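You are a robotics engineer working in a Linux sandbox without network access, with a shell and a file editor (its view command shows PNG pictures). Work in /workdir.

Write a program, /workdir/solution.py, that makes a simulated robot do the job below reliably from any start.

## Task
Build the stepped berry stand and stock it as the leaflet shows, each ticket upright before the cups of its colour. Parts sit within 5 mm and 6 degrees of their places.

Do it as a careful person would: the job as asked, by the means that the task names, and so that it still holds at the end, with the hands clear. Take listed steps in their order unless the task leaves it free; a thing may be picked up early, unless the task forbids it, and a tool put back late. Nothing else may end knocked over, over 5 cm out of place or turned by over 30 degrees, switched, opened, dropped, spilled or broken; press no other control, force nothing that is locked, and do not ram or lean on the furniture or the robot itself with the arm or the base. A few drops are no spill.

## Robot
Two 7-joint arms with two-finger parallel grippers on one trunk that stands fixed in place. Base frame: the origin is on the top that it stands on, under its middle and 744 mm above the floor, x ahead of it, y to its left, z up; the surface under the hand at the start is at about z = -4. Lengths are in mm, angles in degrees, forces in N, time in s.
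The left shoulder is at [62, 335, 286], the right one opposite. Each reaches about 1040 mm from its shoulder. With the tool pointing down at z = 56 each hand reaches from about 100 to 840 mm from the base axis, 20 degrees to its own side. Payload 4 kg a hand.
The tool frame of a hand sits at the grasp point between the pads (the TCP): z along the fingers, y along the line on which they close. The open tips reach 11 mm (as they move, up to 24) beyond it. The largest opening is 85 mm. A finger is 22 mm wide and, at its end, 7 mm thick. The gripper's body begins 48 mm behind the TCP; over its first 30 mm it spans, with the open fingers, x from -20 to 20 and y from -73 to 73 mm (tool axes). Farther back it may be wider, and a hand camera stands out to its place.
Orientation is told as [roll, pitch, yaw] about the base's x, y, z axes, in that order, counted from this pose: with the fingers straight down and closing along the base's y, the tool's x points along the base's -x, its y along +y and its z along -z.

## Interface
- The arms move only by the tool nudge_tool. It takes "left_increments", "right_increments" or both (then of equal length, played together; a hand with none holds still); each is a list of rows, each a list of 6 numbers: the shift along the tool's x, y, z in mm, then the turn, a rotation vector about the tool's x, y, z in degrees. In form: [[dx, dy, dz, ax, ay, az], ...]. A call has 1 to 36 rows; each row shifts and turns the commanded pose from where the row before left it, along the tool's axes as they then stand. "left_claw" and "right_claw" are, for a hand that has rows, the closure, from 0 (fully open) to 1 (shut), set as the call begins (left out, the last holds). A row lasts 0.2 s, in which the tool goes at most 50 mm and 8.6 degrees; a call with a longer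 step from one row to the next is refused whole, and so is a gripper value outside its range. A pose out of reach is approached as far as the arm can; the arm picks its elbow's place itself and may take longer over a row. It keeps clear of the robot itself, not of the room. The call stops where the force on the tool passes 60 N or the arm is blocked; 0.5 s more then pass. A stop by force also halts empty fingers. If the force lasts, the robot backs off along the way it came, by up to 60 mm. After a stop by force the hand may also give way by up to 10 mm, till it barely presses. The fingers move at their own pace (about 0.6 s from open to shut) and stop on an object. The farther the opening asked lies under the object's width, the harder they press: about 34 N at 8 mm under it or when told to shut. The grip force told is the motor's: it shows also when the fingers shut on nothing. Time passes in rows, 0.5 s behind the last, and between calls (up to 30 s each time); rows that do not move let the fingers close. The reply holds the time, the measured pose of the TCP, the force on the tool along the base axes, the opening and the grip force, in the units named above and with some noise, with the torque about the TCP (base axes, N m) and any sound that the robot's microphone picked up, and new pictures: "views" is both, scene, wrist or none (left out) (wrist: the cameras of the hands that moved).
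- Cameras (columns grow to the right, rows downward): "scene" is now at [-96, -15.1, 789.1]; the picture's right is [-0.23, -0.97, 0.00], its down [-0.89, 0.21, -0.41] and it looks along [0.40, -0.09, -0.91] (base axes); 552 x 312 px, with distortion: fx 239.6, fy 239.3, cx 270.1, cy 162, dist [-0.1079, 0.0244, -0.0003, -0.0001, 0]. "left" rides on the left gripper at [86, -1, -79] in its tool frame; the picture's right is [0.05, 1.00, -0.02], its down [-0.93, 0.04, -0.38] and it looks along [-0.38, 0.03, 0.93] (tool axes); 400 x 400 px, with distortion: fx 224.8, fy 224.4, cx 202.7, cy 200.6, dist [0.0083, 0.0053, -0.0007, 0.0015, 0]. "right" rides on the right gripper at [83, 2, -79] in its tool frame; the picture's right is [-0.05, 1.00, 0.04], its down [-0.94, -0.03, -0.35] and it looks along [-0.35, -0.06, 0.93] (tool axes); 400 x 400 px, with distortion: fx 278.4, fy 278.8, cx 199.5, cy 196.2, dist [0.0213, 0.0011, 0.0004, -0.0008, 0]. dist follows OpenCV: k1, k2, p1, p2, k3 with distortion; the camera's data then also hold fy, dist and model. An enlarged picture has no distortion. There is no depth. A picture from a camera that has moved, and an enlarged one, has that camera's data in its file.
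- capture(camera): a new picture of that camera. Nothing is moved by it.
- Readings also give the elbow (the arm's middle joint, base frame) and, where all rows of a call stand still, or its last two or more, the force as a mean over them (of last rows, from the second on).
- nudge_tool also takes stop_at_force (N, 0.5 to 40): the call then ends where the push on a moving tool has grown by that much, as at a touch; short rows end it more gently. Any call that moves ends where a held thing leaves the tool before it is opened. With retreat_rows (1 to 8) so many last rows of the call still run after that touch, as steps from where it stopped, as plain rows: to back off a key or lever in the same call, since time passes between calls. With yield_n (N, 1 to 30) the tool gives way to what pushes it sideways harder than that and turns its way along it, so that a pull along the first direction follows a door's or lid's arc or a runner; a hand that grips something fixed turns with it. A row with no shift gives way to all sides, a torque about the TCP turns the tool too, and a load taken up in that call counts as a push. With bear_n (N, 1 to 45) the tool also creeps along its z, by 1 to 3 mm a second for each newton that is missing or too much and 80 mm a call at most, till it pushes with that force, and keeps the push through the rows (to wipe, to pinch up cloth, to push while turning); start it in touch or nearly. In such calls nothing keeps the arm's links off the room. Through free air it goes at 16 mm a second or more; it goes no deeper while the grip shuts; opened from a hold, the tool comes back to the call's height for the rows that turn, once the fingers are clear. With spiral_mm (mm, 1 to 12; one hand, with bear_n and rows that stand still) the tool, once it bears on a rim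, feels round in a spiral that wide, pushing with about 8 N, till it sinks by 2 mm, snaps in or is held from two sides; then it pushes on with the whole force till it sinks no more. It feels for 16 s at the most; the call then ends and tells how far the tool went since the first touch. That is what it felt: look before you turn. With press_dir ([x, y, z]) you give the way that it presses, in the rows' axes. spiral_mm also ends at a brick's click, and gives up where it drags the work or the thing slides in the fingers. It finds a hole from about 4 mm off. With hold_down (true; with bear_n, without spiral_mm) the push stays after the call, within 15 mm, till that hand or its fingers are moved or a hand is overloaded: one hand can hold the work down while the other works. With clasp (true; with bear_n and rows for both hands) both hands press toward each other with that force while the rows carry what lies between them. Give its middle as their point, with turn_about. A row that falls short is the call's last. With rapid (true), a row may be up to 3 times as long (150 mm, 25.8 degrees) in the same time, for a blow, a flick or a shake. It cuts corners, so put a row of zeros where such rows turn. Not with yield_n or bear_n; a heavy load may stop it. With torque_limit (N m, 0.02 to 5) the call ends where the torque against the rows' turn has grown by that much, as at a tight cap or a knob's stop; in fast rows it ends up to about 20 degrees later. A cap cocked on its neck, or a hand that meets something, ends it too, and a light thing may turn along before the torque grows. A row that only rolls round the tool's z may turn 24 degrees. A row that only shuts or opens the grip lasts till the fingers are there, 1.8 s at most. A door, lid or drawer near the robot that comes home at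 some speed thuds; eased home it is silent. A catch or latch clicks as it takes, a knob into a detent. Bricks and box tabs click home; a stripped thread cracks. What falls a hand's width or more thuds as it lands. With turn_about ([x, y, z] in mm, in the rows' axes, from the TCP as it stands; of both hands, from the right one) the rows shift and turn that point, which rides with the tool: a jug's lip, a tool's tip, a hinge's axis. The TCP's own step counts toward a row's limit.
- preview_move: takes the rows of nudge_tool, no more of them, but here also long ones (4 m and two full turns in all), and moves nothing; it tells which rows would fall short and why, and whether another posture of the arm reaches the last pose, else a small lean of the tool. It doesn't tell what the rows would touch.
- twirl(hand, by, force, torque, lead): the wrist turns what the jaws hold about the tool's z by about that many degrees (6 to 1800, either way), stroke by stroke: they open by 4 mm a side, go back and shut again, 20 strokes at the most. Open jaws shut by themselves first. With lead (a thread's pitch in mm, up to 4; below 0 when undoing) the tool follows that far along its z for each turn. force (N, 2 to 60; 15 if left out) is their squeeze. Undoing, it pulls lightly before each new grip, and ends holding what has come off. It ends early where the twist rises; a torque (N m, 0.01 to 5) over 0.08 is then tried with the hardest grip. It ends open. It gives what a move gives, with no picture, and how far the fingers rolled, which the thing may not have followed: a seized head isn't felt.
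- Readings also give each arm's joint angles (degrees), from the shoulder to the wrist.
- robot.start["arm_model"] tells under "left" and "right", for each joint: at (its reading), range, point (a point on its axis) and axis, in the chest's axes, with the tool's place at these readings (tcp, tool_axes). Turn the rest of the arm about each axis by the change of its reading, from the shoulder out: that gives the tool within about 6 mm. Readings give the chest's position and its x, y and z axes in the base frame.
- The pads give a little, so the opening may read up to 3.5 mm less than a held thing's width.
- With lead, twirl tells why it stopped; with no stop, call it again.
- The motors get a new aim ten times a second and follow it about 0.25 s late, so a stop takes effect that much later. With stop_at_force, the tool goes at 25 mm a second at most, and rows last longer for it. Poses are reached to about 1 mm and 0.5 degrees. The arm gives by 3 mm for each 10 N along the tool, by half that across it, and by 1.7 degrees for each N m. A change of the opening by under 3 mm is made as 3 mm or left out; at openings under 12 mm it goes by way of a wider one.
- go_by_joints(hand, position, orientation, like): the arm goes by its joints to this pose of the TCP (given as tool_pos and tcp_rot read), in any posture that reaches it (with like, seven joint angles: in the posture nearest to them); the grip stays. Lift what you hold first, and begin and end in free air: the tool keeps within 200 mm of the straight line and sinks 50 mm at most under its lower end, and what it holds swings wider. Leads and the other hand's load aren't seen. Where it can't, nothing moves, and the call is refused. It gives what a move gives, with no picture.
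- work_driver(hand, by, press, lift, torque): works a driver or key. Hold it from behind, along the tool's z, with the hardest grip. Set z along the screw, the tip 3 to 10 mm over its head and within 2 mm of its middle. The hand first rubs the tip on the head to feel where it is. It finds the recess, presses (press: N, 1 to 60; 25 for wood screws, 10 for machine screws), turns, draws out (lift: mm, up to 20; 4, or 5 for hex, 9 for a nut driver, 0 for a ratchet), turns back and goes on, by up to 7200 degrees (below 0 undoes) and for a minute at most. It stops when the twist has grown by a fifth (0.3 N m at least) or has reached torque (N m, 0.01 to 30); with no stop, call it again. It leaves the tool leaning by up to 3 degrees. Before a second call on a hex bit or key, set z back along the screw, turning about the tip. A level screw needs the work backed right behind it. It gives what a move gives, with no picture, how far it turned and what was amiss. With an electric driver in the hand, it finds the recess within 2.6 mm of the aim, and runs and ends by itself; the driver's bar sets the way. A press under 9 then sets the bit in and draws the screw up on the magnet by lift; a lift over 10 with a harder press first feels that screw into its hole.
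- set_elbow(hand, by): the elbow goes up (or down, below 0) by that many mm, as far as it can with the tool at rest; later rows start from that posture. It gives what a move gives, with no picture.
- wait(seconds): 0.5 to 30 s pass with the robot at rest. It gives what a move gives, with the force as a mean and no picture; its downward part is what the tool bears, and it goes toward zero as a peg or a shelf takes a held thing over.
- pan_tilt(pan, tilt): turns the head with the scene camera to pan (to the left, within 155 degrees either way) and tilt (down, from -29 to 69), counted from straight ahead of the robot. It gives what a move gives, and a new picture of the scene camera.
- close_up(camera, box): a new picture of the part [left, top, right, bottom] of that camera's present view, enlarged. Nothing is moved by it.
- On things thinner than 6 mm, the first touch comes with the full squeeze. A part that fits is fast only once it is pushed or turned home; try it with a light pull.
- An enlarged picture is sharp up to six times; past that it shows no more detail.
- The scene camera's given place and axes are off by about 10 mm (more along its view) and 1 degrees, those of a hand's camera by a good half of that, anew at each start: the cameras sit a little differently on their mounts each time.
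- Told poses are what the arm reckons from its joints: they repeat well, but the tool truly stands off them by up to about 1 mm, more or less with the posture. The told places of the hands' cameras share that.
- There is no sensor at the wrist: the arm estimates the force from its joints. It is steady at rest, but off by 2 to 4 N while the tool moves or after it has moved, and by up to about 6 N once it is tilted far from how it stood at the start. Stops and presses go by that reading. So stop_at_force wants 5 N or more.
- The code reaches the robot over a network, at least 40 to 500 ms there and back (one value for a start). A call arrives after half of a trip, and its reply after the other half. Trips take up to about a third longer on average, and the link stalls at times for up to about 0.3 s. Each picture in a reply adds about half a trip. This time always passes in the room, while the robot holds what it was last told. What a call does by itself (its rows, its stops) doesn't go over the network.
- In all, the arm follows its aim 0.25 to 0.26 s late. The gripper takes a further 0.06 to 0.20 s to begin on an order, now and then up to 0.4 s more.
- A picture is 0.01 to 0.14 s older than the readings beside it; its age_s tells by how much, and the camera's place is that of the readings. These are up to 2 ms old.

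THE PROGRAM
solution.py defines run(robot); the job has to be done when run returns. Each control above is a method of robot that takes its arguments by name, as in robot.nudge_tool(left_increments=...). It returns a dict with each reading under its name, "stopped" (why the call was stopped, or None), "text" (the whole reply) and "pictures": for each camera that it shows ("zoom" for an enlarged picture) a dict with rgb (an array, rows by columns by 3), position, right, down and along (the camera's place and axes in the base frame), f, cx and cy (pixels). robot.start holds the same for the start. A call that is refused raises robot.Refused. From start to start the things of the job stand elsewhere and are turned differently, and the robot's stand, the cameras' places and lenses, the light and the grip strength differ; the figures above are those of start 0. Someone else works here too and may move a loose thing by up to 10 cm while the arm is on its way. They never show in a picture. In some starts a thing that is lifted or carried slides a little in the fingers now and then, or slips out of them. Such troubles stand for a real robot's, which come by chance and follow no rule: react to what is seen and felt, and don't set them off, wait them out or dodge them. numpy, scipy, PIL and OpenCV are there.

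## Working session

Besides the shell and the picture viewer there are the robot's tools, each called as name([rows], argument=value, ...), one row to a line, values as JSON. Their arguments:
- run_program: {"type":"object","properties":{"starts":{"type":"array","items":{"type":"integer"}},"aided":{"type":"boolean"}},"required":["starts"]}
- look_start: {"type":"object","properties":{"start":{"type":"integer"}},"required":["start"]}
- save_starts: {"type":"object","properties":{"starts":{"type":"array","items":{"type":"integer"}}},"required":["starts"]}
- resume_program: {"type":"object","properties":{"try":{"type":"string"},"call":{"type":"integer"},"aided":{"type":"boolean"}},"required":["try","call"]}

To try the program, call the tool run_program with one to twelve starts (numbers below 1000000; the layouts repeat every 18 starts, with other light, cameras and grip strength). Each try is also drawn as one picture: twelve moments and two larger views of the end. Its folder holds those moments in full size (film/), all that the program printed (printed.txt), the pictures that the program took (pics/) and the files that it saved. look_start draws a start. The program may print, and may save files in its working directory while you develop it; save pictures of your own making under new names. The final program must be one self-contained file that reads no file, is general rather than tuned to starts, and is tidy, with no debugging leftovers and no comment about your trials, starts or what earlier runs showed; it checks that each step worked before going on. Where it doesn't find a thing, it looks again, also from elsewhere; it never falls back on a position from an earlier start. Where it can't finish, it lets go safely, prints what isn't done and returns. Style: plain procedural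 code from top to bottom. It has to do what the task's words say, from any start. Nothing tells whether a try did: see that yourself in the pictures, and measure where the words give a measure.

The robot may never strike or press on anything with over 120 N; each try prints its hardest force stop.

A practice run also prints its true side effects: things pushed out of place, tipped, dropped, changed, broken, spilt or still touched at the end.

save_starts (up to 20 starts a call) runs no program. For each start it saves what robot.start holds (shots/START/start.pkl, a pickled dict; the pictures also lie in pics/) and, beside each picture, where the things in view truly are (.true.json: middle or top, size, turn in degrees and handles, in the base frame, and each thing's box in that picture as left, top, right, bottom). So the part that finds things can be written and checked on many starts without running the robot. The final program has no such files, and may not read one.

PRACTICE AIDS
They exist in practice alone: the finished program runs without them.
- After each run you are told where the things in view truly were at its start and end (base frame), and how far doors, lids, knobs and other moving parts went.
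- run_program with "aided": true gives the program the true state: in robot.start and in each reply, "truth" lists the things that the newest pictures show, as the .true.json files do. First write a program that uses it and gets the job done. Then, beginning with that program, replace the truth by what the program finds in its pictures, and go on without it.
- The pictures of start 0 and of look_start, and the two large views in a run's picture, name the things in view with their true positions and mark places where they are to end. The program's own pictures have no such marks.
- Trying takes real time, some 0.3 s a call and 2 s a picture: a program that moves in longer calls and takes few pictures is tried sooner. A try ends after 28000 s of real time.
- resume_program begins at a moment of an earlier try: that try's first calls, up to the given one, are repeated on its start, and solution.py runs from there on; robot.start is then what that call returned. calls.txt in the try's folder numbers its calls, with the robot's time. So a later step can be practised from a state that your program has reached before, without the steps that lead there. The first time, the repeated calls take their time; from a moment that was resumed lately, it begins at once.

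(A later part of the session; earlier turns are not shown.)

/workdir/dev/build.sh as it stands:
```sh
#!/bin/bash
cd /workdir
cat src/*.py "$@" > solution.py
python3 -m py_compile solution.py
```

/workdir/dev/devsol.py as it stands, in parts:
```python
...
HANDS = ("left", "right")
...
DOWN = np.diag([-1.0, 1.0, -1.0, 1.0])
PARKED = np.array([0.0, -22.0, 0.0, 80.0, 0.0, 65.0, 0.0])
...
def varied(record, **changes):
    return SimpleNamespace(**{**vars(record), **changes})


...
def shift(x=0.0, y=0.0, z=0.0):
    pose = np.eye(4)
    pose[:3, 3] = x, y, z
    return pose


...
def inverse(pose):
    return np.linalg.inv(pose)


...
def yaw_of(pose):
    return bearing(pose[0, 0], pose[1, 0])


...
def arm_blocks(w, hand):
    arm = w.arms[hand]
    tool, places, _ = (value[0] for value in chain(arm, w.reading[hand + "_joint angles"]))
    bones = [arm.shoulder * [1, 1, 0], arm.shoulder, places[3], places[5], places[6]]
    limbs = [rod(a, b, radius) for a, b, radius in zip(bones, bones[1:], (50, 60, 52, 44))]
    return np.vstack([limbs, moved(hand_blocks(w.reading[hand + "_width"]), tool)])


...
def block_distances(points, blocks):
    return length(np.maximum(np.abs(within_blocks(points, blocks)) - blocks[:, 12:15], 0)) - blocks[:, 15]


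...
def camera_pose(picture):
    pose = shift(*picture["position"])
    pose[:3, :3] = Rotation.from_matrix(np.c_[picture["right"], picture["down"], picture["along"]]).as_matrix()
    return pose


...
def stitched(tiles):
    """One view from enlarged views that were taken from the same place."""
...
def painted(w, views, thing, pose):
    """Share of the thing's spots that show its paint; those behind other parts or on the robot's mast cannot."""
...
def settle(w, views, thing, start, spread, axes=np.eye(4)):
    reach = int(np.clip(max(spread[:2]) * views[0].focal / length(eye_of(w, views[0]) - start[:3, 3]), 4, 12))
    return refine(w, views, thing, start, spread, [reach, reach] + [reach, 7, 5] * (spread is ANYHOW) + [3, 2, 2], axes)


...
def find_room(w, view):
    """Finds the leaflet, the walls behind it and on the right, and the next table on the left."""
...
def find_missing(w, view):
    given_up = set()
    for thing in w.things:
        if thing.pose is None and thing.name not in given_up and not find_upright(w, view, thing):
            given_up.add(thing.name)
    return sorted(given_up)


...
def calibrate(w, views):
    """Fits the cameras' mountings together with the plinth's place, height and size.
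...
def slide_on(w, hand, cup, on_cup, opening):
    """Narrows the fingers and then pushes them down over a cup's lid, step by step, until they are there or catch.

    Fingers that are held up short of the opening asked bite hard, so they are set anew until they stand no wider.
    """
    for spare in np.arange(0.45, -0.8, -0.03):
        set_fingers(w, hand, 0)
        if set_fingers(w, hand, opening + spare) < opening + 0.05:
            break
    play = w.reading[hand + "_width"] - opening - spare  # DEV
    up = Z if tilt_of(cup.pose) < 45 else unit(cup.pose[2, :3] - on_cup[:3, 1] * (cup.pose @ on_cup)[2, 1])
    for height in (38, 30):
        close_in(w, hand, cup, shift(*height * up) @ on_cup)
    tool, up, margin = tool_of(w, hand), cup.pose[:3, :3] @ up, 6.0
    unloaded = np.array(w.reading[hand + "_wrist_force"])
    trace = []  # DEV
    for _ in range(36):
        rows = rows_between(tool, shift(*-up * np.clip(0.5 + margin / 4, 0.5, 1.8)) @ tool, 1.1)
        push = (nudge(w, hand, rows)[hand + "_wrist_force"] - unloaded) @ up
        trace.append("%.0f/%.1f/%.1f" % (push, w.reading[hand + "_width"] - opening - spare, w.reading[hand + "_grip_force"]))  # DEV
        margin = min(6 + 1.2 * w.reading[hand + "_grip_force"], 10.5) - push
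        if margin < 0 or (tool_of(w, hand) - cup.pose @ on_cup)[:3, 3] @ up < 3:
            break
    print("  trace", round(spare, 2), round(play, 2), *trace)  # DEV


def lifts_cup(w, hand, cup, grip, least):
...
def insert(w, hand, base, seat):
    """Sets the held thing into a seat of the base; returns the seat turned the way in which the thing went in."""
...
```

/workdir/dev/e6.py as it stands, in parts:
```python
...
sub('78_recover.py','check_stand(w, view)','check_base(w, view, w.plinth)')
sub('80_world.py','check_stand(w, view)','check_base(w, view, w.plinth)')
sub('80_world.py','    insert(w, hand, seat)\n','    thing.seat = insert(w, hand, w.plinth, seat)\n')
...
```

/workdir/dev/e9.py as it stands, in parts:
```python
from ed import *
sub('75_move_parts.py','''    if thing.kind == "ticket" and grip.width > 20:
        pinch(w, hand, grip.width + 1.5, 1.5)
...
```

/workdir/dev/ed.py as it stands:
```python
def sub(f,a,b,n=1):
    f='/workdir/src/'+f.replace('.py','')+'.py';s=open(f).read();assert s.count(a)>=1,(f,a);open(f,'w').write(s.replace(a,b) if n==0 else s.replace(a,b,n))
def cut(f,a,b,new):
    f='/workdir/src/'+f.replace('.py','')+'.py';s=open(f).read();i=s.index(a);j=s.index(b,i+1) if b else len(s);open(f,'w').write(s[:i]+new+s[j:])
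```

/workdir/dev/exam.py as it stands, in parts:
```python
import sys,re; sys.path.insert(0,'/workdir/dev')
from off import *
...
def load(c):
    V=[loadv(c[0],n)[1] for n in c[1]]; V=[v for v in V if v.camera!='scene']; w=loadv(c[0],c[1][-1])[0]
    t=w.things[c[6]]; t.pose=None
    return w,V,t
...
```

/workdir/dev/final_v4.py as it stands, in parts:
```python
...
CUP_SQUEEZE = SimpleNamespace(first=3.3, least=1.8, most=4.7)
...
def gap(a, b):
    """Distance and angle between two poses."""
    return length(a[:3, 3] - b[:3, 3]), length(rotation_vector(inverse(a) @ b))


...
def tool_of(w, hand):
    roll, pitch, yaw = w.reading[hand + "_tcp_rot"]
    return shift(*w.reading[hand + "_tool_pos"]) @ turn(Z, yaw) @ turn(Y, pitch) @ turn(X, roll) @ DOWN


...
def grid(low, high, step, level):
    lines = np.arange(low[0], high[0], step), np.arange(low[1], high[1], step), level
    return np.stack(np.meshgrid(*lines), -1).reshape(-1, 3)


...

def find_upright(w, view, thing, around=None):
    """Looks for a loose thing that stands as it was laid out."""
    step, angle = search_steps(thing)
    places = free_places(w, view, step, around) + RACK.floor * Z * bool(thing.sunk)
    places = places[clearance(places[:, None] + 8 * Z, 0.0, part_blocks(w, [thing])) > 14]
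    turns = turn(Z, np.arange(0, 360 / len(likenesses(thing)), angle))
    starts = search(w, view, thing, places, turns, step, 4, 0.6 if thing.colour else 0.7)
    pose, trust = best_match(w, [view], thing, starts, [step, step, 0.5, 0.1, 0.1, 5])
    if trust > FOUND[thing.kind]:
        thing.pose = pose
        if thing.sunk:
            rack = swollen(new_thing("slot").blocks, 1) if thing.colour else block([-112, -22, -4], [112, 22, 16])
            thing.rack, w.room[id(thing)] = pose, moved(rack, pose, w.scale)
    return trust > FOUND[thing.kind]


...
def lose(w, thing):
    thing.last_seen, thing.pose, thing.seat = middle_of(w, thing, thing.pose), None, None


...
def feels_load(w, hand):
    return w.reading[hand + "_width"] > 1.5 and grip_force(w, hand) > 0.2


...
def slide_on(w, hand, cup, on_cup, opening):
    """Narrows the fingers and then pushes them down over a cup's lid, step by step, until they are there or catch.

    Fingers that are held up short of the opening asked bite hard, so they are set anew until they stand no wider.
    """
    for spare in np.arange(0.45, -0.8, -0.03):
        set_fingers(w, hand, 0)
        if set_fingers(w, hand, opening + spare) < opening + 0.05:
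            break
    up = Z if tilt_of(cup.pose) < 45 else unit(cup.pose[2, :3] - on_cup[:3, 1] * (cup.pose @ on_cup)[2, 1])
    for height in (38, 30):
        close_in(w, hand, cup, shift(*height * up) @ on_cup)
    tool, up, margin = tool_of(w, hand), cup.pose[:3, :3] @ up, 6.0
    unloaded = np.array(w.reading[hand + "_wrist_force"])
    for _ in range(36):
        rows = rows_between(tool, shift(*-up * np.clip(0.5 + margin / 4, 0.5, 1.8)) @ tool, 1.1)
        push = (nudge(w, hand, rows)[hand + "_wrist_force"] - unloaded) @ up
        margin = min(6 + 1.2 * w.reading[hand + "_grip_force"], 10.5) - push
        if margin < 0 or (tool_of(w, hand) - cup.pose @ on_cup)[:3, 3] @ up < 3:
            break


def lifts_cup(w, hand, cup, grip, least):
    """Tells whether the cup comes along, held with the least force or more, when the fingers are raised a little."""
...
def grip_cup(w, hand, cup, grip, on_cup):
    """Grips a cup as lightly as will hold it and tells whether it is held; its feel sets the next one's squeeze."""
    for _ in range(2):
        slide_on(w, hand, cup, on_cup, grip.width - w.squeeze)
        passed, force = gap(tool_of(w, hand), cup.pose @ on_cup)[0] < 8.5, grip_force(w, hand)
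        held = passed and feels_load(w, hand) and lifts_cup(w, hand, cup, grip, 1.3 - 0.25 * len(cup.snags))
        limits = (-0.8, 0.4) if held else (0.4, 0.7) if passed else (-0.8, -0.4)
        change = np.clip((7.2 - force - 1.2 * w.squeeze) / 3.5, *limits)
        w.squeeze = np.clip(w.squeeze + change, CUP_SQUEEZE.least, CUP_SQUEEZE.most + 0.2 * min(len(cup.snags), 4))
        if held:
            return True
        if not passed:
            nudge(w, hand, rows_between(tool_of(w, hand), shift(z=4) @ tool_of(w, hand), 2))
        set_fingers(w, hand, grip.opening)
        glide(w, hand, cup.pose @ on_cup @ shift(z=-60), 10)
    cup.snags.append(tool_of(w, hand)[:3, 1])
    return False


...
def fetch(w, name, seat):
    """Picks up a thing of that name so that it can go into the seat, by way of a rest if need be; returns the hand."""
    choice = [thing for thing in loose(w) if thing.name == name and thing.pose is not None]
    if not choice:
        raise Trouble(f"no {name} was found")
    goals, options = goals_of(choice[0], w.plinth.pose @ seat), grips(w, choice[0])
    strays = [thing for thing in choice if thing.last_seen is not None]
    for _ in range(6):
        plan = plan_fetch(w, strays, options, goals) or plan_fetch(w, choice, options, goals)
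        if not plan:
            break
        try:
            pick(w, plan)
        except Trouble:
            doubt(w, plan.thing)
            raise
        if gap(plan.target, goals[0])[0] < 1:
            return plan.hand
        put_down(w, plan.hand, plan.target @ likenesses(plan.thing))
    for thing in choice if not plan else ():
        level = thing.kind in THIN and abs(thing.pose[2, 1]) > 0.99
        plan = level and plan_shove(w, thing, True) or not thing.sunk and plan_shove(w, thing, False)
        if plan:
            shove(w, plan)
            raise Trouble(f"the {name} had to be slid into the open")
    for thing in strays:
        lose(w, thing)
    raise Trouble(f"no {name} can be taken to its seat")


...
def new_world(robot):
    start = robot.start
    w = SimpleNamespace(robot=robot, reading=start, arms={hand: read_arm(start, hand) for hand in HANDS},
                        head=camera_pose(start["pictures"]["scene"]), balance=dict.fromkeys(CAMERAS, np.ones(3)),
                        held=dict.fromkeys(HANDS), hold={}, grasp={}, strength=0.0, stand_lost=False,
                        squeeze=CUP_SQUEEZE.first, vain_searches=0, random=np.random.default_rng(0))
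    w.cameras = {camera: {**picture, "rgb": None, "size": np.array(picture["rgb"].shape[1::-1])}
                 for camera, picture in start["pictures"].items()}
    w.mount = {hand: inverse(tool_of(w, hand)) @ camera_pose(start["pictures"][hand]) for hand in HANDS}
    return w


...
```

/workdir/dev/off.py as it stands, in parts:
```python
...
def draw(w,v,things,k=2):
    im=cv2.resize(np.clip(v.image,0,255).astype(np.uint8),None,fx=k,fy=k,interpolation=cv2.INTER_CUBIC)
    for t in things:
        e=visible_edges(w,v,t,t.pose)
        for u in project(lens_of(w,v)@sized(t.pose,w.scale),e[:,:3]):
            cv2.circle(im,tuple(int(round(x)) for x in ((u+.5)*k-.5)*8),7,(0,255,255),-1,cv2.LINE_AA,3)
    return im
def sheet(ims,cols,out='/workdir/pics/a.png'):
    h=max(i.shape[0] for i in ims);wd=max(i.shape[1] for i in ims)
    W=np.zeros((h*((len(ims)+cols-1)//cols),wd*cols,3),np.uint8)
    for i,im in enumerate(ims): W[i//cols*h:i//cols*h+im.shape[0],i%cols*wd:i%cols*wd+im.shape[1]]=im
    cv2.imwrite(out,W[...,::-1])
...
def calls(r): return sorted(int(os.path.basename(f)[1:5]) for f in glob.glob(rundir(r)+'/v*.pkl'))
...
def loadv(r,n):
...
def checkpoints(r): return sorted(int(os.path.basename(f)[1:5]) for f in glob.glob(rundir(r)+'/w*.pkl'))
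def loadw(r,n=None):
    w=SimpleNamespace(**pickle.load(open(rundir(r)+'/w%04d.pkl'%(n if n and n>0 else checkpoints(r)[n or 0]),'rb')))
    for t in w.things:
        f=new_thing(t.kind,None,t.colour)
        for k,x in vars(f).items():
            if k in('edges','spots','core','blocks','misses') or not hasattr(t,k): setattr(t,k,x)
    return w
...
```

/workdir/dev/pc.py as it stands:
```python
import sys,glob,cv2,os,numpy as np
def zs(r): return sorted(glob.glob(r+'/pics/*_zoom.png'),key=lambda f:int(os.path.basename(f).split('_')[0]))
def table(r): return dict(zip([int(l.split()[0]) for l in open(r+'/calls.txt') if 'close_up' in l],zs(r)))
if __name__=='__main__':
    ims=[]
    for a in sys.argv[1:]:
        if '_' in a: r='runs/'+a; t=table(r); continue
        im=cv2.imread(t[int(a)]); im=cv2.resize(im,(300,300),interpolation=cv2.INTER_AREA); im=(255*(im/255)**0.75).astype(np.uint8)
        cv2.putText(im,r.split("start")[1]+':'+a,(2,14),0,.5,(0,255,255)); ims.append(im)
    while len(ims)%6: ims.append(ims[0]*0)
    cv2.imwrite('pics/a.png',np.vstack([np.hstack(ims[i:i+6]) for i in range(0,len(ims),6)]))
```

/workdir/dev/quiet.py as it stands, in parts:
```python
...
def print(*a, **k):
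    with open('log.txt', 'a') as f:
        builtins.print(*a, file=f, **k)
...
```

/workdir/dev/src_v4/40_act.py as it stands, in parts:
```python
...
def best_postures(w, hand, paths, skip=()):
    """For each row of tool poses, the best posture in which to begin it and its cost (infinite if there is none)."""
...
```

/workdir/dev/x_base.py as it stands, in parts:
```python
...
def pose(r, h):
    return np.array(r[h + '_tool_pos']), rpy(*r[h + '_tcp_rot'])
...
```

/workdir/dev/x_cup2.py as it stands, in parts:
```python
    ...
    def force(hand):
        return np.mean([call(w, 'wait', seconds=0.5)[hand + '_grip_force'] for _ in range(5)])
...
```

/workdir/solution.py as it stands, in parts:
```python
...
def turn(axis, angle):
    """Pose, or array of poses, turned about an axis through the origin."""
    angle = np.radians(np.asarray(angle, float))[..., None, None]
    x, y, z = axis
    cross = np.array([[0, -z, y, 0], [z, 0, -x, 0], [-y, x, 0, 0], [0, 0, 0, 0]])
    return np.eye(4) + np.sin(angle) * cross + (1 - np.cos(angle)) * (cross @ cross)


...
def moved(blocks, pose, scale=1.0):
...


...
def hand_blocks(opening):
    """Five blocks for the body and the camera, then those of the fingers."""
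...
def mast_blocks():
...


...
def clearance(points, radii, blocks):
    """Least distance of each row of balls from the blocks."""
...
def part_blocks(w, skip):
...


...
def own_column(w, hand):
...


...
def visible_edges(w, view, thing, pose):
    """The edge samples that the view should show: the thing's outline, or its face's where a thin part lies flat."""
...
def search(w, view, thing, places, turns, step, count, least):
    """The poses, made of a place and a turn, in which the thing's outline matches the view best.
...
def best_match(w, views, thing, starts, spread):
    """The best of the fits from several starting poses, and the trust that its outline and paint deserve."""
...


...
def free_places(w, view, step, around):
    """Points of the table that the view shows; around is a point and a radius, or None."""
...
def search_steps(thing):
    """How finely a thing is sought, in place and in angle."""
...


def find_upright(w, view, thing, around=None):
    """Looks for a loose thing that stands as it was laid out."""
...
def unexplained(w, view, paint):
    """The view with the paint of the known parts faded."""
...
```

View /workdir/pics/a.png

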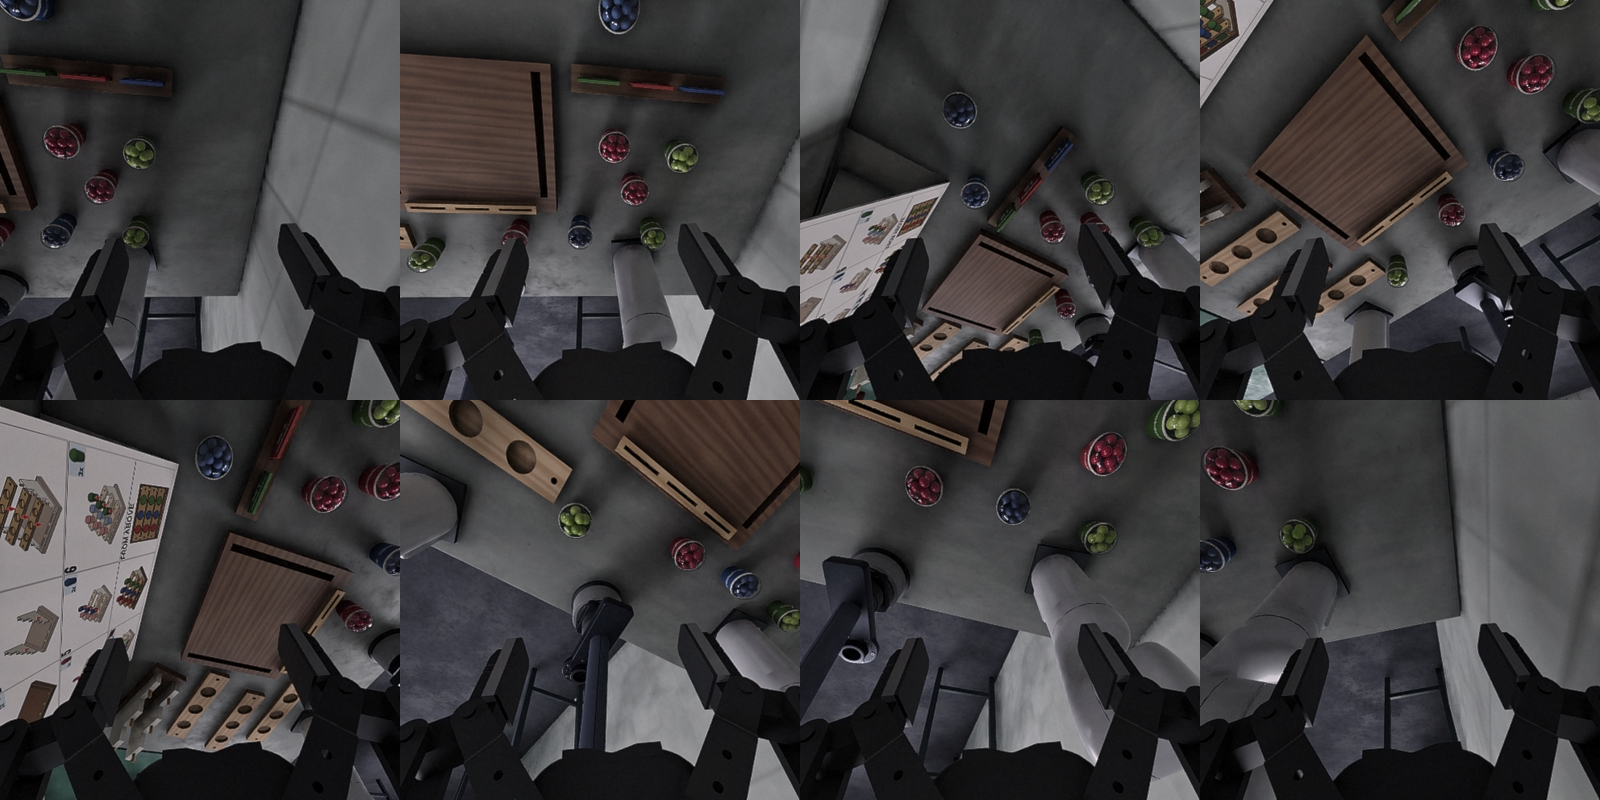

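```bash
cd /workdir && dev/build.sh && cp solution.py dev/devsol.py && cp dev/final_v4.py solution.py && sed -i 's/^import solution as S/import devsol as S/; s/^from solution import \*/from devsol import */' dev/off.py && cat > dev/b.sh <<'E'
#!/bin/bash
cd /workdir; cat src/*.py > dev/devsol.py; python3 -m py_compile dev/devsol.py
E
chmod +x dev/b.sh; cat > /tmp/h.py <<'E'
import sys,json; sys.path.insert(0,'/workdir/dev')
from off import *
from pc import zs,table
r='079_start54007'; T=table('runs/077_start54007')
def swap(n):
    w,v=loadv(r,n); j=json.load(open(T[n][:-3]+'json')); im=cv2.imread(T[n])[...,::-1]
    u=varied(v,image=(im*w.balance[v.camera]).astype(np.float32),pose=camera_pose(j),maps={})
    if v.camera in HANDS: u.tool=u.pose@inverse(w.mount[v.camera])
    return u
ns=calls(r)
w=loadv(r,72)[0]; w.balance=loadw(r,78).balance
pano=stitched([swap(n) for n in ns[:9]]); pano.image=(pano.image*w.balance['scene']).astype(np.float32)
views=[pano]+[swap(n) for n in ns[9:] if n<=72]
calibrate(w,views); find_room(w,pano); print(w.top.low,w.top.high,w.top.frame[:2,3])
pickle.dump((w,pano),open('/tmp/w54007.pkl','wb'))
print(find_missing(w,pano))
print([(t.name,t.pose is not None and np.r_[t.pose[:2,3],yaw_of(t.pose)].round()) for t in w.things if not t.colour])
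E
python3 /tmp/h.py; sed -n 96,98p runs/077_start54007/calls.txt
```

```text
calibrated {'left': array([-2.52, -2.27, -6.91,  0.22, -0.14, -0.67,  0.04]), 'right': array([  0.17,  -4.39, -25.41,  -0.6 ,  -0.36,  -0.26,  -0.04]), 'scene': array([ 0.91, -7.45, 16.6 ,  0.5 , -0.01,  0.63,  0.06])} [0.96 0.96 1.   0.99 0.99 1.   1.   1.   0.95 1.   0.93 0.99 0.99 1.   0.95 0.96 0.96 0.75 0.75 0.96 1.   0.9  0.73 1.   0.69 0.98 1.   0.94 1.  ] [368.19 -36.93 -10.22] -97.1492397964762 311.560008426536
[-700, np.int64(-593)] [np.int64(188), np.int64(621)] [612.04 -79.66]
  tread 0.95  tread 0.94  tread 0.94  side 0.79  side 0.49  red cup 0.93  green cup 0.82  blue cup 0.86  red cup 0.89  green cup 0.78  blue cup 0.85  red cup 0.89  green cup 0.12  blue cup 0.83  red ticket 1.0  green ticket 1.0  blue ticket 1.0['green cup', 'side']
[('plinth', array([368., -37., -97.])), ('tread', array([319., 356.,  79.])), ('tread', array([445., 293.,  75.])), ('tread', array([201., 293.,  81.])), ('side', array([559., 277.,  63.])), ('side', False)]
96 191.7 s go_by_joints
97 192.8 s wait
98 192.9 s close_up
```

```bash
cd /workdir && cmp solution.py dev/final_v4.py; cat > /tmp/i.py <<'E'
import sys,json; sys.path.insert(0,'/workdir/dev')
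from off import *
from pc import zs,table
w,pano=pickle.load(open('/tmp/w54007.pkl','rb')); find_missing(w,pano); print()
t=w.things[5]; step,angle=search_steps(t)
places=free_places(w,pano,step,None)+4*Z; places=places[clearance(places[:,None]+8*Z,0.0,part_blocks(w,[t]))>14]
for name,v in (('plain',pano),('unexplained',unexplained(w,pano,'white'))):
    print(name,[(*np.r_[p[:2,3],yaw_of(p)].round().astype(int).tolist(),round(float(best_match(w,[v],t,[p],[7,7,.5,.1,.1,5])[1]),2)) for p in search(w,v,t,places,turn(Z,np.arange(0,360,6)),step,10,0.7)])
T=table('runs/077_start54007'); ims=[]
for n in (95,98):
    j=json.load(open(T[n][:-3]+'json')); im=cv2.imread(T[n])[...,::-1]; cam='right'
    hv=SimpleNamespace(camera=cam,pose=camera_pose(j),focal=j['f'],middle=np.r_[j['cx'],j['cy']],image=(im*w.balance[cam]).astype(np.float32),maps={})
    hv.robot=np.vstack([mast_blocks(),own_column(w,'right'),moved(hand_blocks(85)[:5],hv.pose@inverse(w.mount[cam]))])
    for seed in range(3):
        w.random=np.random.default_rng(seed); t.pose=None
        find_upright(w,hv,t); print(' ',n,t.pose is not None and (np.r_[t.pose[:2,3],yaw_of(t.pose)].round(),len(visible_edges(w,hv,t,t.pose))))
        if t.pose is not None: ims.append(draw(w,hv,[t],1))
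print(len(visible_edges(w,pano,w.things[4],w.things[4].pose)))
if ims: sheet(ims,4)
E
python3 /tmp/i.py
```

```text
  tread 0.95  tread 0.94  tread 0.94  side 0.79  side 0.49  red cup 0.93  green cup 0.82  blue cup 0.86  red cup 0.89  green cup 0.78  blue cup 0.85  red cup 0.89  green cup 0.12  blue cup 0.83  red ticket 1.0  green ticket 1.0  blue ticket 1.0
plain [(601, 255, 66, 0.49), (621, -1, 60, 0.28), (650, 313, -144, 0.38), (515, 237, -138, 0.27), (626, 280, -144, 0.33), (-113, -438, 84, 0.27), (-110, -410, 84, 0.22), (624, 27, -78, 0.27), (639, 335, -156, 0.31), (612, 409, -108, 0.28)]
unexplained [(601, 255, 66, 0.49), (650, 313, -144, 0.38), (570, -16, 102, 0.25), (624, 27, -78, 0.27), (633, 286, -144, 0.25), (667, 332, -144, 0.29), (-108, -396, 84, 0.2), (9, 309, 72, 0.1), (690, -686, 138, 0.43), (589, -279, 162, 0.38)]
  side 0.31  95 False
  side 0.31  95 False
  side 0.27  95 False
  side 0.25  98 False
  side 0.32  98 False
  side 0.32  98 False
202
```

```bash
cd /workdir && grep -n "def visit" -A22 src/40_act.py; cat > /tmp/j.py <<'E'
import sys,json; sys.path.insert(0,'/workdir/dev')
from off import *
from pc import zs,table
w,pano=pickle.load(open('/tmp/w54007.pkl','rb')); find_missing(w,pano); print()
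t=w.things[5]
T=table('runs/077_start54007'); ims=[]; out=[]
for n in (77,80,83,86,89,92,95,98):
    j=json.load(open(T[n][:-3]+'json')); im=cv2.imread(T[n])[...,::-1]; cam='right'
    hv=SimpleNamespace(camera=cam,pose=camera_pose(j),focal=j['f'],middle=np.r_[j['cx'],j['cy']],image=(im*w.balance[cam]).astype(np.float32),maps={})
    tool=hv.pose@inverse(w.mount[cam]); q,c=best_postures(w,cam,tool[None,None])
    w.reading={**w.reading,'right_joint angles':q[0],'right_tool_pos':tool[:3,3],'right_tcp_rot':Rotation.from_matrix((tool@DOWN)[:3,:3]).as_euler('xyz',degrees=True),'left_joint angles':PARKED}
    rb=np.vstack([arm_blocks(w,'left'),arm_blocks(w,'right'),mast_blocks()[:-1]]); hv.robot=rb[block_distances(hv.pose[:3,3],rb)>25]
    out.append(varied(hv,maps={}))
    print(' ',n,find_missing(w,hv),t.pose is not None and (np.r_[t.pose[:2,3],yaw_of(t.pose)].round(),len(visible_edges(w,hv,t,t.pose))))
    if t.pose is not None: ims.append(draw(w,hv,[t],1))
pickle.dump(out,open('/tmp/v54007.pkl','wb'))
if ims: sheet(ims,4)
E
python3 /tmp/j.py
```

```text
173:def visit(w, hand, tools, costs=0.0):
174-    """Takes the tool to whichever of the poses suits the arm best."""
175-    joints, strain = best_postures(w, hand, tools[:, None], [w.held[hand]])
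176-    strain += costs + np.abs(joints - joints_of(w, hand)).max(1) / 200
177-    strain[hand_room(w, hand, tools, carried_balls(w, hand), [w.held[hand]]) < 22] = np.inf
178-    if not np.isfinite(strain.min()):
179-        raise Trouble(f"the {hand} hand cannot get there")
180-    travel(w, hand, joints[strain.argmin()])
181-
182-
183-def back_off(w, hand):
184-    """Raises the hand a little, as far as that goes."""
185-    tool = tool_of(w, hand)
186-    if tool[2, 3] < 200:
187-        nudge(w, hand, rows_between(tool, shift(z=LIFT) @ tool, 15))
188-
189-
190-# ---------------------------------------------------------------- taking pictures
191-
192-def camera_pose(picture):
193-    pose = shift(*picture["position"])
194-    pose[:3, :3] = Rotation.from_matrix(np.c_[picture["right"], picture["down"], picture["along"]]).as_matrix()
195-    return pose
  tread 0.95  tread 0.94  tread 0.94  side 0.79  side 0.49  red cup 0.93  green cup 0.82  blue cup 0.86  red cup 0.89  green cup 0.78  blue cup 0.85  red cup 0.89  green cup 0.12  blue cup 0.83  red ticket 1.0  green ticket 1.0  blue ticket 1.0
  side 0.4  green cup 0.88  77 ['side'] False
  side 0.32  80 ['side'] False
  side 0.46  83 ['side'] False
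  side 0.31  86 ['side'] False
  side 0.48  89 ['side'] False
  side 0.25  92 ['side'] False
  side 0.31  95 ['side'] False
  side 0.32  98 ['side'] False
```

```bash
cd /workdir && cat > /tmp/k.py <<'E'
import sys,json; sys.path.insert(0,'/workdir/dev')
from off import *
S.print=lambda *a,**k:None
w,pano=pickle.load(open('/tmp/w54007.pkl','rb')); find_missing(w,pano)
vs=pickle.load(open('/tmp/v54007.pkl','rb')); find_missing(w,vs[0])
t=w.things[5]; low=np.array(w.top.low); ims=[]
for seed in range(24):
    w.random=np.random.default_rng(seed); w.top.low=low+w.random.uniform(-4,4,2)
    res=[]
    for v in (pano,vs[-1]):
        t.pose=None; find_upright(w,v,t)
        res.append(t.pose is not None and (np.r_[t.pose[:2,3],yaw_of(t.pose)].round().tolist(),len(visible_edges(w,v,t,t.pose))))
    if t.pose is not None: ims.append(draw(w,v,[t],1))
    print(res)
if ims: sheet(ims[:4],4)
E
time python3 /tmp/k.py
```

```text
[([607.0, 253.0, 63.0], 199), False]
[([607.0, 253.0, 63.0], 199), False]
[False, False]
[([607.0, 253.0, 63.0], 199), False]
[([607.0, 253.0, 63.0], 199), False]
[False, False]
[False, False]
[([607.0, 253.0, 63.0], 199), False]
[False, False]
[([607.0, 253.0, 63.0], 199), False]
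[([607.0, 253.0, 63.0], 199), False]
[([607.0, 253.0, 63.0], 199), False]
[False, False]
[([607.0, 253.0, 63.0], 199), False]
[([607.0, 253.0, 63.0], 199), False]
[False, False]
[False, False]
[([607.0, 253.0, 63.0], 199), False]
[([607.0, 252.0, 63.0], 199), False]
[False, False]
[([607.0, 253.0, 63.0], 199), False]
[False, False]
[False, False]
[False, False]
real	1m30.513s
user	2m48.181s
sys	0m1.233s
```

```bash
cd /workdir && cat > solution.py <<'E'
import pickle
def run(robot):
    pickle.dump(robot.start, open('start.pkl', 'wb'))
E
```

```text
(no output)
```

resume_program(try="077_start54007", call=97)

```text
start 54007: the program ran to its end; ended at 193 s after 0 calls; force stops 0; side effects: none; picture: runs/080_start54007/film.png
truly, at the start (base frame, mm): grooved plinth middle [368.0, -36.0, 8.0], turned -97.0 degrees; stepped side middle [560.0, 278.0, 58.0], turned 63.0 degrees; stepped side middle [608.0, 254.0, 58.0], turned 63.0 degrees; cup tread middle [201.0, 293.0, -3.0], turned 81.0 degrees; cup tread middle [319.0, 358.0, -3.0], turned -102.0 degrees; cup tread middle [445.0, 294.0, -3.0], turned -105.0 degrees; cranberry cup middle [177.0, -87.0, 26.0], turned 75.0 degrees; cranberry cup middle [353.0, -294.0, 26.0], turned -91.0 degrees; cranberry cup middle [265.0, -329.0, 26.0], turned 169.0 degrees; cranberry ticket middle [439.0, -354.0, 16.0], turned -98.0 degrees; blueberry cup middle [531.0, -306.0, 26.0], turned 112.0 degrees; blueberry cup middle [609.0, -430.0, 26.0], turned 5.0 degrees; blueberry cup middle [174.0, -217.0, 26.0], turned 99.0 degrees; blueberry ticket middle [427.0, -433.0, 16.0], turned 82.0 degrees; gooseberry cup middle [147.0, 110.0, 26.0], turned -50.0 degrees; gooseberry cup middle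 [154.0, -368.0, 26.0], turned 163.0 degrees
truly, at the end (base frame, mm): grooved plinth middle [368.0, -36.0, 8.0], turned -97.0 degrees; stepped side middle [560.0, 278.0, 58.0], turned 63.0 degrees; stepped side middle [608.0, 254.0, 58.0], turned 63.0 degrees; cup tread middle [201.0, 293.0, -3.0], turned 81.0 degrees; cup tread middle [319.0, 358.0, -3.0], turned -102.0 degrees; cup tread middle [445.0, 294.0, -3.0], turned -105.0 degrees; cranberry cup middle [177.0, -87.0, 26.0], turned 75.0 degrees; cranberry cup middle [353.0, -294.0, 26.0], turned -91.0 degrees; cranberry cup middle [265.0, -329.0, 26.0], turned 169.0 degrees; cranberry ticket middle [439.0, -354.0, 16.0], turned -98.0 degrees; blueberry cup middle [531.0, -306.0, 26.0], turned 112.0 degrees; blueberry cup middle [609.0, -430.0, 26.0], turned 5.0 degrees; blueberry cup middle [174.0, -217.0, 26.0], turned 99.0 degrees; blueberry ticket middle [427.0, -433.0, 16.0], turned 82.0 degrees; gooseberry cup middle [147.0, 110.0, 26.0], turned -50.0 degrees; gooseberry cup middle [154.0, -368.0, 26.0], turned 163.0 degrees
```

```bash
cd /workdir && cp dev/final_v4.py solution.py; f=$(ls -d runs/080*)/start.pkl; cat > /tmp/k.py <<'E'
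import sys,json; sys.path.insert(0,'/workdir/dev')
from off import *
S.print=lambda *a,**k:None
w,pano=pickle.load(open('/tmp/w54007.pkl','rb')); find_missing(w,pano)
vs=pickle.load(open('/tmp/v54007.pkl','rb')); find_missing(w,vs[0])
w.reading=pickle.load(open(sys.argv[1],'rb')); v=vs[-1]
rb=np.vstack([arm_blocks(w,'left'),arm_blocks(w,'right'),mast_blocks()[:-1]]); old=v.robot; v.robot=rb[block_distances(v.pose[:3,3],rb)>25]; print(old.shape==v.robot.shape and np.abs(old-v.robot).max())
pickle.dump(vs,open('/tmp/v54007.pkl','wb'))
t=w.things[5]; low=np.array(w.top.low); ims=[]
for seed in range(16):
    w.random=np.random.default_rng(seed); w.top.low=low+w.random.uniform(-4,4,2)*(seed>7)
    t.pose=None; find_upright(w,v,t)
    print(t.pose is not None and (np.r_[t.pose[:2,3],yaw_of(t.pose)].round().tolist(),len(visible_edges(w,v,t,t.pose))),end=' ')
    if t.pose is not None: ims.append(draw(w,v,[t],1))
if ims: sheet(ims[:4],4)
E
python3 /tmp/k.py $f
```

```text
1.1389825605300103
False False False False False False False False False False False False False False False False 
```

```bash
cd /workdir && cmp solution.py dev/final_v4.py; grep -n "def set_fingers" -A22 src/40_act.py; grep -n "def grip_force" -A6 src/*.py; cat > dev/wedge.py <<'E'
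import sys,glob,re,numpy as np
for f in sorted(sum((glob.glob('runs/%s*/log.txt'%a) for a in sys.argv[1:]),[])):
    L=open(f).read().split('\n'); out=[]; hand='?'
    st=[float(l.split()[1]) for l in L if l.startswith('strength')]
    for i,l in enumerate(L):
        m=re.search(r'cup (l|r)\w+ cost \S+ lean (\d+)',l)
        if m: out.append('|'+m[1]+(m[2] if m[2]!='24' else ''))
        if l.startswith('  trace'):
            tr=np.array([[float(x) for x in t.split('/')] for t in l.split()[3:]]); m=re.search(r'slid (\S+)\s+wedge (\S+) (\S+) (\S+) (\w+)',L[i+1])
            if not m: continue
            hs=[]
            for k in L[i+2:]:
                if k.startswith('  trace') or k.startswith('==') or 'cost' in k: break
                h=re.search(r'slide \[\s*(\S+)\s+(\S+)\s+(\S+).*held.*\] (\S+) (\S+)$',k)
                if h: hs.append((float(h[2]),float(h[5])))
            s='%s:p%d,g%.1f'%(m[2],tr[:,0].max(),tr[:,2].max())
            s+= ',X%d'%float(m[1]) if m[5]=='True' else ',f%s'%m[4]+(',h%.1f'%hs[0][1] if hs else '')+(',OK' if len(hs)>1 else ',weak%.0f'%hs[0][0] if hs else ',none')
            out.append(s)
    print(f.split('/')[1][9:],round(max(st or [0])),' '.join(out))
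E
python3 dev/wedge.py 079 073 068 065
```

```text
31:def set_fingers(w, hand, opening):
32-    return nudge(w, hand, np.zeros((3, 6)), opening)[hand + "_width"]
33-
34-
35-def grip_force(w, hand):
36-    """The fingers' force; a small one is lost in the noise of a single reading."""
37-    forces = [w.reading[hand + "_grip_force"]]
38-    while len(forces) < (8 if max(forces) > 0.24 else 3) and forces[0] < 2.5:
39-        forces.append(call(w, "wait", seconds=0.5)[hand + "_grip_force"])
40-    return np.mean(forces)
41-
42-
43-def rows_between(start, goal, pace):
44-    distance, angle = gap(start, goal)
45-    count = min(34, int(max(distance / pace, angle / min(8.0, pace))) + 1)
46-    poses = np.array([between(start, goal, i / count) for i in range(count + 1)])
47-    steps = inverse(poses[:-1]) @ poses[1:]
48-    return np.c_[steps[:, :3, 3], rotation_vector(steps)]
49-
50-
51-def glide(w, hand, goal, pace=25, opening=None):
52-    """Moves the tool along a straight line and lets it settle."""
53-    reply = nudge(w, hand, np.vstack([rows_between(tool_of(w, hand), goal, pace), np.zeros((1, 6))]), opening)
src/40_act.py:35:def grip_force(w, hand):
src/40_act.py-36-    """The fingers' force; a small one is lost in the noise of a single reading."""
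src/40_act.py-37-    forces = [w.reading[hand + "_grip_force"]]
src/40_act.py-38-    while len(forces) < (8 if max(forces) > 0.24 else 3) and forces[0] < 2.5:
src/40_act.py-39-        forces.append(call(w, "wait", seconds=0.5)[hand + "_grip_force"])
src/40_act.py-40-    return np.mean(forces)
src/40_act.py-41-
1011 37 
123457 40 |r 3.3:p6,g4.6,f3.5,none |r 3.2:p8,g3.7,f2.8,none |l5 3.4:p10,g2.8,X21 3.0:p11,g3.3,X21 |l42 2.6:p11,g3.4,X19 2.2:p10,g3.7,X18 |l7 1.8:p11,g6.3,X15 1.8:p11,g5.7,X15 |l6 1.8:p10,g6.2,f5.6,none 2.2:p10,g3.3,X19 |r26 1.8:p8,g4.6,f0.7,none 2.5:p8,g4.1,f1.8,none
2003 62 |r 3.3:p9,g6.8,f5.0,none |l 2.8:p8,g5.9,f4.0,none |l 2.8:p9,g6.6,f4.1,none |l 2.7:p9,g6.6,f4.8,none |l 2.5:p8,g4.2,f2.9,none |l 2.8:p6,g6.0,f4.5,none |l 2.6:p10,g6.1,f4.9,none |l 2.4:p8,g5.9,f3.6,none |l 2.6:p8,g5.8,f4.2,none
2007 28 |r 3.3:p3,g3.0,f2.0,none |r 3.7:p4,g2.8,f1.7,none |r 4.0:p2,g4.1,f2.5,none |r 4.0:p4,g2.9,f1.6,none |r 4.2:p1,g3.8,f2.6,none |l 4.1:p2,g3.3,f1.8,none |r 4.2:p4,g4.2,f2.7,none |r 4.0:p3,g3.0,f2.0,none |l 4.2:p4,g3.9,f3.6,none
123457 40 |r 3.3:p8,g4.6,f3.5,h2.3,OK |r 3.2:p6,g3.7,f3.7,h2.4,OK |l 3.1:p7,g4.2,f3.4,h1.8,OK |l 3.1:p6,g3.5,f2.7,h1.9,OK |l 3.3:p6,g3.3,f2.7,h2.2,OK |r 3.5:p4,g3.1,f1.9,h1.3,OK |l 3.8:p9,g5.8,f4.3,h2.8,OK |l 3.3:p7,g4.2,f3.3,h2.7,OK |r 3.3:p8,g3.9,f2.8,h2.1,OK
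2003 63 |r 3.3:p10,g7.3,f4.9,h4.0,OK |l 2.8:p8,g6.0,f4.2,h3.6,OK |l 2.7:p7,g3.9,f2.8,h2.6,OK |l 3.0:p9,g6.6,f5.4,h3.6,OK |l 2.5:p7,g4.7,f4.0,h2.9,OK |l 2.6:p9,g5.6,f4.6,h3.6,OK |l 2.4:p9,g5.5,f3.3,h2.6,OK |l 2.7:p8,g6.4,f4.2,h3.2,OK |l 2.6:p9,g5.9,f4.8,h3.0,OK
3001 39 |r 3.3:p9,g8.9,f7.3,h6.5,OK |r 2.5:p5,g5.2,f4.1,h3.1,OK |l 2.5:p6,g6.1,f5.4,h4.8,OK |l 2.2:p5,g4.2,f2.6,h2.6,OK |l 2.6:p5,g5.5,f4.3,h4.0,OK |r 2.5:p2,g4.7,f3.6,h2.4,OK |l 2.7:p8,g6.7,f4.9,h3.8,OK |l 2.4:p7,g5.5,f3.8,h3.8,OK |r 2.6:p4,g6.0,f4.2,h4.0,OK
3004 62 |r 3.3:p3,g4.3,f3.2,h2.7,OK |r 3.3:p3,g4.5,f3.5,h2.8,OK |r 3.2:p4,g5.2,f3.2,h2.6,OK |l 3.3:p3,g4.3,f4.1,h2.6,OK |r 3.0:p5,g5.5,f3.3,h2.8,OK |r 3.1:p3,g4.3,f3.7,h3.0,OK |l 3.0:p5,g5.7,f4.0,h3.8,OK |l 2.9:p3,g4.4,f3.2,h3.0,OK |l 3.1:p4,g5.5,f3.7,h3.4,OK
54004 61 |r 3.3:p9,g2.3,X24 2.9:p10,g2.5,X24 |r 2.5:p10,g2.2,X24 2.1:p12,g6.0,X18 |r 1.8:p9,g4.9,f3.5,h1.4,OK |l 2.2:p11,g5.9,X17 1.8:p11,g4.5,X19 |l 1.8:p11,g4.5,X20 1.8:p11,g6.3,X19 |r 1.8:p10,g6.7,f4.8,h3.0,OK |r 1.9:p11,g4.2,X14 1.8:p11,g5.6,X14 |l 1.8:p10,g5.1,f2.8,h1.7,OK |l 2.2:p11,g4.5,X21 1.8:p11,g5.1,X20
54007 70 |r 3.3:p12,g5.2,X19 2.7:p8,g4.4,f3.0,h1.3,OK |r 3.0:p12,g6.3,X22 2.2:p5,g3.1,f1.2,h0.9,weak0 |l 2.9:p11,g5.8,X16 2.3:p12,g5.2,X17 |l 1.9:p11,g5.9,X17 1.8:p9,g5.5,f4.4,h1.8,OK |r 2.0:p9,g4.2,f2.5,h2.0,OK |l 2.4:p6,g4.1,f2.6,h1.8,OK |l 2.8:p11,g5.8,X20 2.2:p7,g3.7,f1.5,h1.0,weak0 |r 2.9:p11,g5.2,X17 2.5:p11,g5.2,X17 |r 2.1:p10,g5.8,f3.6,h1.6,OK |l32 2.4:p11,g4.2,X19 2.0:p4,g2.4,f0.3,h0.6,weak0 |r 2.7:p9,g2.1,X23 2.3:p11,g4.9,X20
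```

```bash
cd /workdir && python3 - <<'E'
import sys; sys.path.insert(0,'dev')
from ed import *
sub('50_find','''def find_upright(w, view, thing, around=None):''','''def sharpened(w, view, thing, pose):
    """The best match, if any, on a finer grid round an upright pose."""
    step, angle = search_steps(thing)
    places = pose[:3, 3] + grid([-3, -3], [4, 4], 1, 0) * step / 3
    return search(w, view, thing, places, turn(Z, yaw_of(pose) + np.linspace(-angle, angle, 9)), step / 2, 1, 0.7)


def find_upright(w, view, thing, around=None):''')
sub('50_find','''    starts = search(w, view, thing, places, turns, step, 4, 0.6 if thing.colour else 0.7)
''','''    starts = search(w, view, thing, places, turns, step, 4, 0.6 if thing.colour else 0.7)
    if not thing.colour:
        starts += [pose for start in starts for pose in sharpened(w, view, thing, start)]
''')
sub('75_move_parts','''    for thing in strays:
        lose(w, thing)
''','''    for thing in choice:
        lose(w, thing)
''')
sub('75_move_parts','''so they are set anew until they stand no wider.
''','''so they are set anew until they stand no wider.
    Returns the hardest push that it took.
''')
sub('75_move_parts','''    tool, up, margin = tool_of(w, hand), cup.pose[:3, :3] @ up, 6.0
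''','''    tool, up, margin, hardest = tool_of(w, hand), cup.pose[:3, :3] @ up, 6.0, 0.0
''')
sub('75_move_parts','''        margin = min(6 + 1.2 * w.reading[hand + "_grip_force"], 10.5) - push
''','''        margin, hardest = min(6 + 1.2 * w.reading[hand + "_grip_force"], 10.5) - push, max(hardest, push)
''')
sub('75_move_parts','''round(play, 2), *trace)  # DEV
''','''round(play, 2), *trace)  # DEV
    return hardest
''')
sub('75_move_parts','''its feel sets the next one's squeeze."""
    for _ in range(2):
        slide_on(w, hand, cup, on_cup, grip.width - w.squeeze)
''','''its feel sets the next one's squeeze.

    Pads that keep catching on the lids are tacky, and hold with less force.
    """
    for _ in range(2):
        push = slide_on(w, hand, cup, on_cup, grip.width - w.squeeze)
''')
cut('75_move_parts','        held = passed and feels_load','        if held:','''        w.tack = min(w.tack + (not passed) / 4, 1.0)
        least = 1.3 - max(0.5 * w.tack, 0.25 * len(cup.snags))
        held = passed and feels_load(w, hand) and lifts_cup(w, hand, cup, grip, least)
        limits = (-0.8, 0.4) if held else (0.4, 0.7) if passed else (-0.8, -0.4)
        change = np.clip(min((7.2 - force - 1.2 * w.squeeze) / 3.5, (8.5 - push) / 5), *limits)
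        w.squeeze = np.clip(w.squeeze + change - 0.5 * w.tack * max(change, 0), CUP_SQUEEZE.least - 0.6 * w.tack,
                            CUP_SQUEEZE.most + 0.2 * min(len(cup.snags), 4))
''')
sub('80_world','squeeze=CUP_SQUEEZE.first, vain','squeeze=CUP_SQUEEZE.first, tack=0.0, vain')
E
dev/b.sh; cat > /tmp/l.py <<'E'
import sys; sys.path.insert(0,'/workdir/dev')
from off import *
import final_v4 as O
S.print=lambda *a,**k:None
seen=set(); tot=np.zeros((2,3),int)
for d in sorted(glob.glob('runs/*/'))[::-1]:
    r=os.path.basename(d[:-1]); s=r.split('start')[-1]
    if s in seen or not calls(r) or int(r[:3])<35 or not checkpoints(r): continue
    vs=[loadv(r,n) for n in calls(r)[:9]]
    if len(vs)<9 or any(v.camera!='scene' for _,v in vs) or (vs[0][0].balance['scene']!=1).any(): continue
    seen.add(s); w=loadw(r,checkpoints(r)[0]); v=stitched([v for _,v in vs]); v.image=(v.image*w.balance['scene']).astype(np.float32); v.maps={}
    sides=[t for t in w.things if t.kind=='side']; true=[t.pose for t in sides]; low=np.array(w.top.low); res=np.zeros((2,3),int)
    for seed in range(2):
        w.top.low=low+np.random.default_rng(seed+2).uniform(-4,4,2)
        for k,M in enumerate((O,S)):
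            for t in sides: t.pose=None
            for t in sides:
                M.find_upright(w,v,t); res[k,1 if t.pose is None else 0 if min(max(gap(t.pose,p)) for p in true)<5 else 2]+=1
    tot+=res
    if res[:,0].min()<4: print(s,res.tolist(),flush=True)
print('right, missed, wrong; old and new',tot.tolist())
E
timeout 560 python3 /tmp/l.py
```

```text
54007 [[2, 2, 0], [4, 0, 0]]
54004 [[2, 2, 0], [2, 2, 0]]
36007 [[3, 1, 0], [4, 0, 0]]
123457 [[3, 1, 0], [4, 0, 0]]
115 [[1, 3, 0], [4, 0, 0]]
104 [[3, 1, 0], [4, 0, 0]]
```

```bash
cd /workdir && cat > /tmp/n.py <<'E'
import sys; sys.path.insert(0,'/workdir/dev')
from off import *
r='079_start54004'; vs=[loadv(r,n) for n in calls(r)[:9]]
w=loadw(r,checkpoints(r)[0]); v=stitched([v for _,v in vs]); v.image=(v.image*w.balance['scene']).astype(np.float32); v.maps={}
sides=[t for t in w.things if t.kind=='side']; print([np.r_[t.pose[:2,3],yaw_of(t.pose)] for t in sides], checkpoints(r)[0],[n for n in calls(r) if 70<n<checkpoints(r)[0]])
ims=[]
for n in [n for n in calls(r) if 72<n<checkpoints(r)[0]]:
    u=loadv(r,n)[1]; t=sides[1]; print(n,len(visible_edges(w,u,t,t.pose)),best_match(w,[u],t,[t.pose],[7,7,.5,.1,.1,5])[1],painted(w,[u],t,t.pose)); ims.append(draw(w,u,[t],1))
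t=sides[1]; print('pano',len(visible_edges(w,v,t,t.pose)),best_match(w,[v],t,[t.pose],[7,7,.5,.1,.1,5])[1],painted(w,[v],t,t.pose))
t.pose=shift(538.5,290,-4.9)@turn(Z,81); p,s=settle(w,[v],t,t.pose,[7,7,.5,.1,.1,5]); print('true',s,painted(w,[v],t,p))
ims=ims[-3:]+[draw(w,v,sides,2)[500:900,950:1400]]
sheet(ims,4)
E
python3 /tmp/n.py; sed -n 8,12p runs/079_start54004/log.txt | cut -c1-330
```

```text
[array([486.97, 298.  ,  81.41]), array([179.14, -74.5 , -38.65])] 124 [72, 77, 80, 83, 86, 89, 92, 95, 100, 105, 110, 113, 117, 120, 123]
77 0 0.0 0.7
80 27 0.01994301994301994 0.175
83 0 0.0 0.7
86 111 0.02479402479402479 0.07777777777777778
89 0 0.0 0.7
92 0 0.0 0.7
95 0 0.0 0.2333333333333333
100 17 0.12669683257918551 0.35
105 42 0.028044871794871796 0.175
110 185 0.11045098352790662 0.2846153846153846
113 142 0.015876015876015875 0.06363636363636363
117 0 0.0 0.7
120 0 0.0 0.7
123 53 0.5094339622641509 0.7509615384615385
pano 208 0.012346381429221665 0.05384615384615384
true 0.7309644670050761 0.6662259615384615
  tread 0.93  tread 0.92  tread 0.83  side 0.38  red cup 0.9  green cup 0.87  blue cup 0.88  red cup 0.89  green cup 0.78  blue cup 0.84  red cup 0.87  green cup 0.67  blue cup 0.71  red ticket 1.0  green ticket 1.0  blue ticket 1.0  tread 0.86  side 0.23looked [164.19 418.42  -8.79] ['side']
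  side 0.89  side 0.44looked [433.87 212.33  -8.79] ['side']
  side 0.47looked [402.08 450.21  -8.79] ['side']
  side 0.12looked [195.99 180.53  -8.79] ['side']
  side 0.29looked [671.76 244.13  -8.79] ['side']
```

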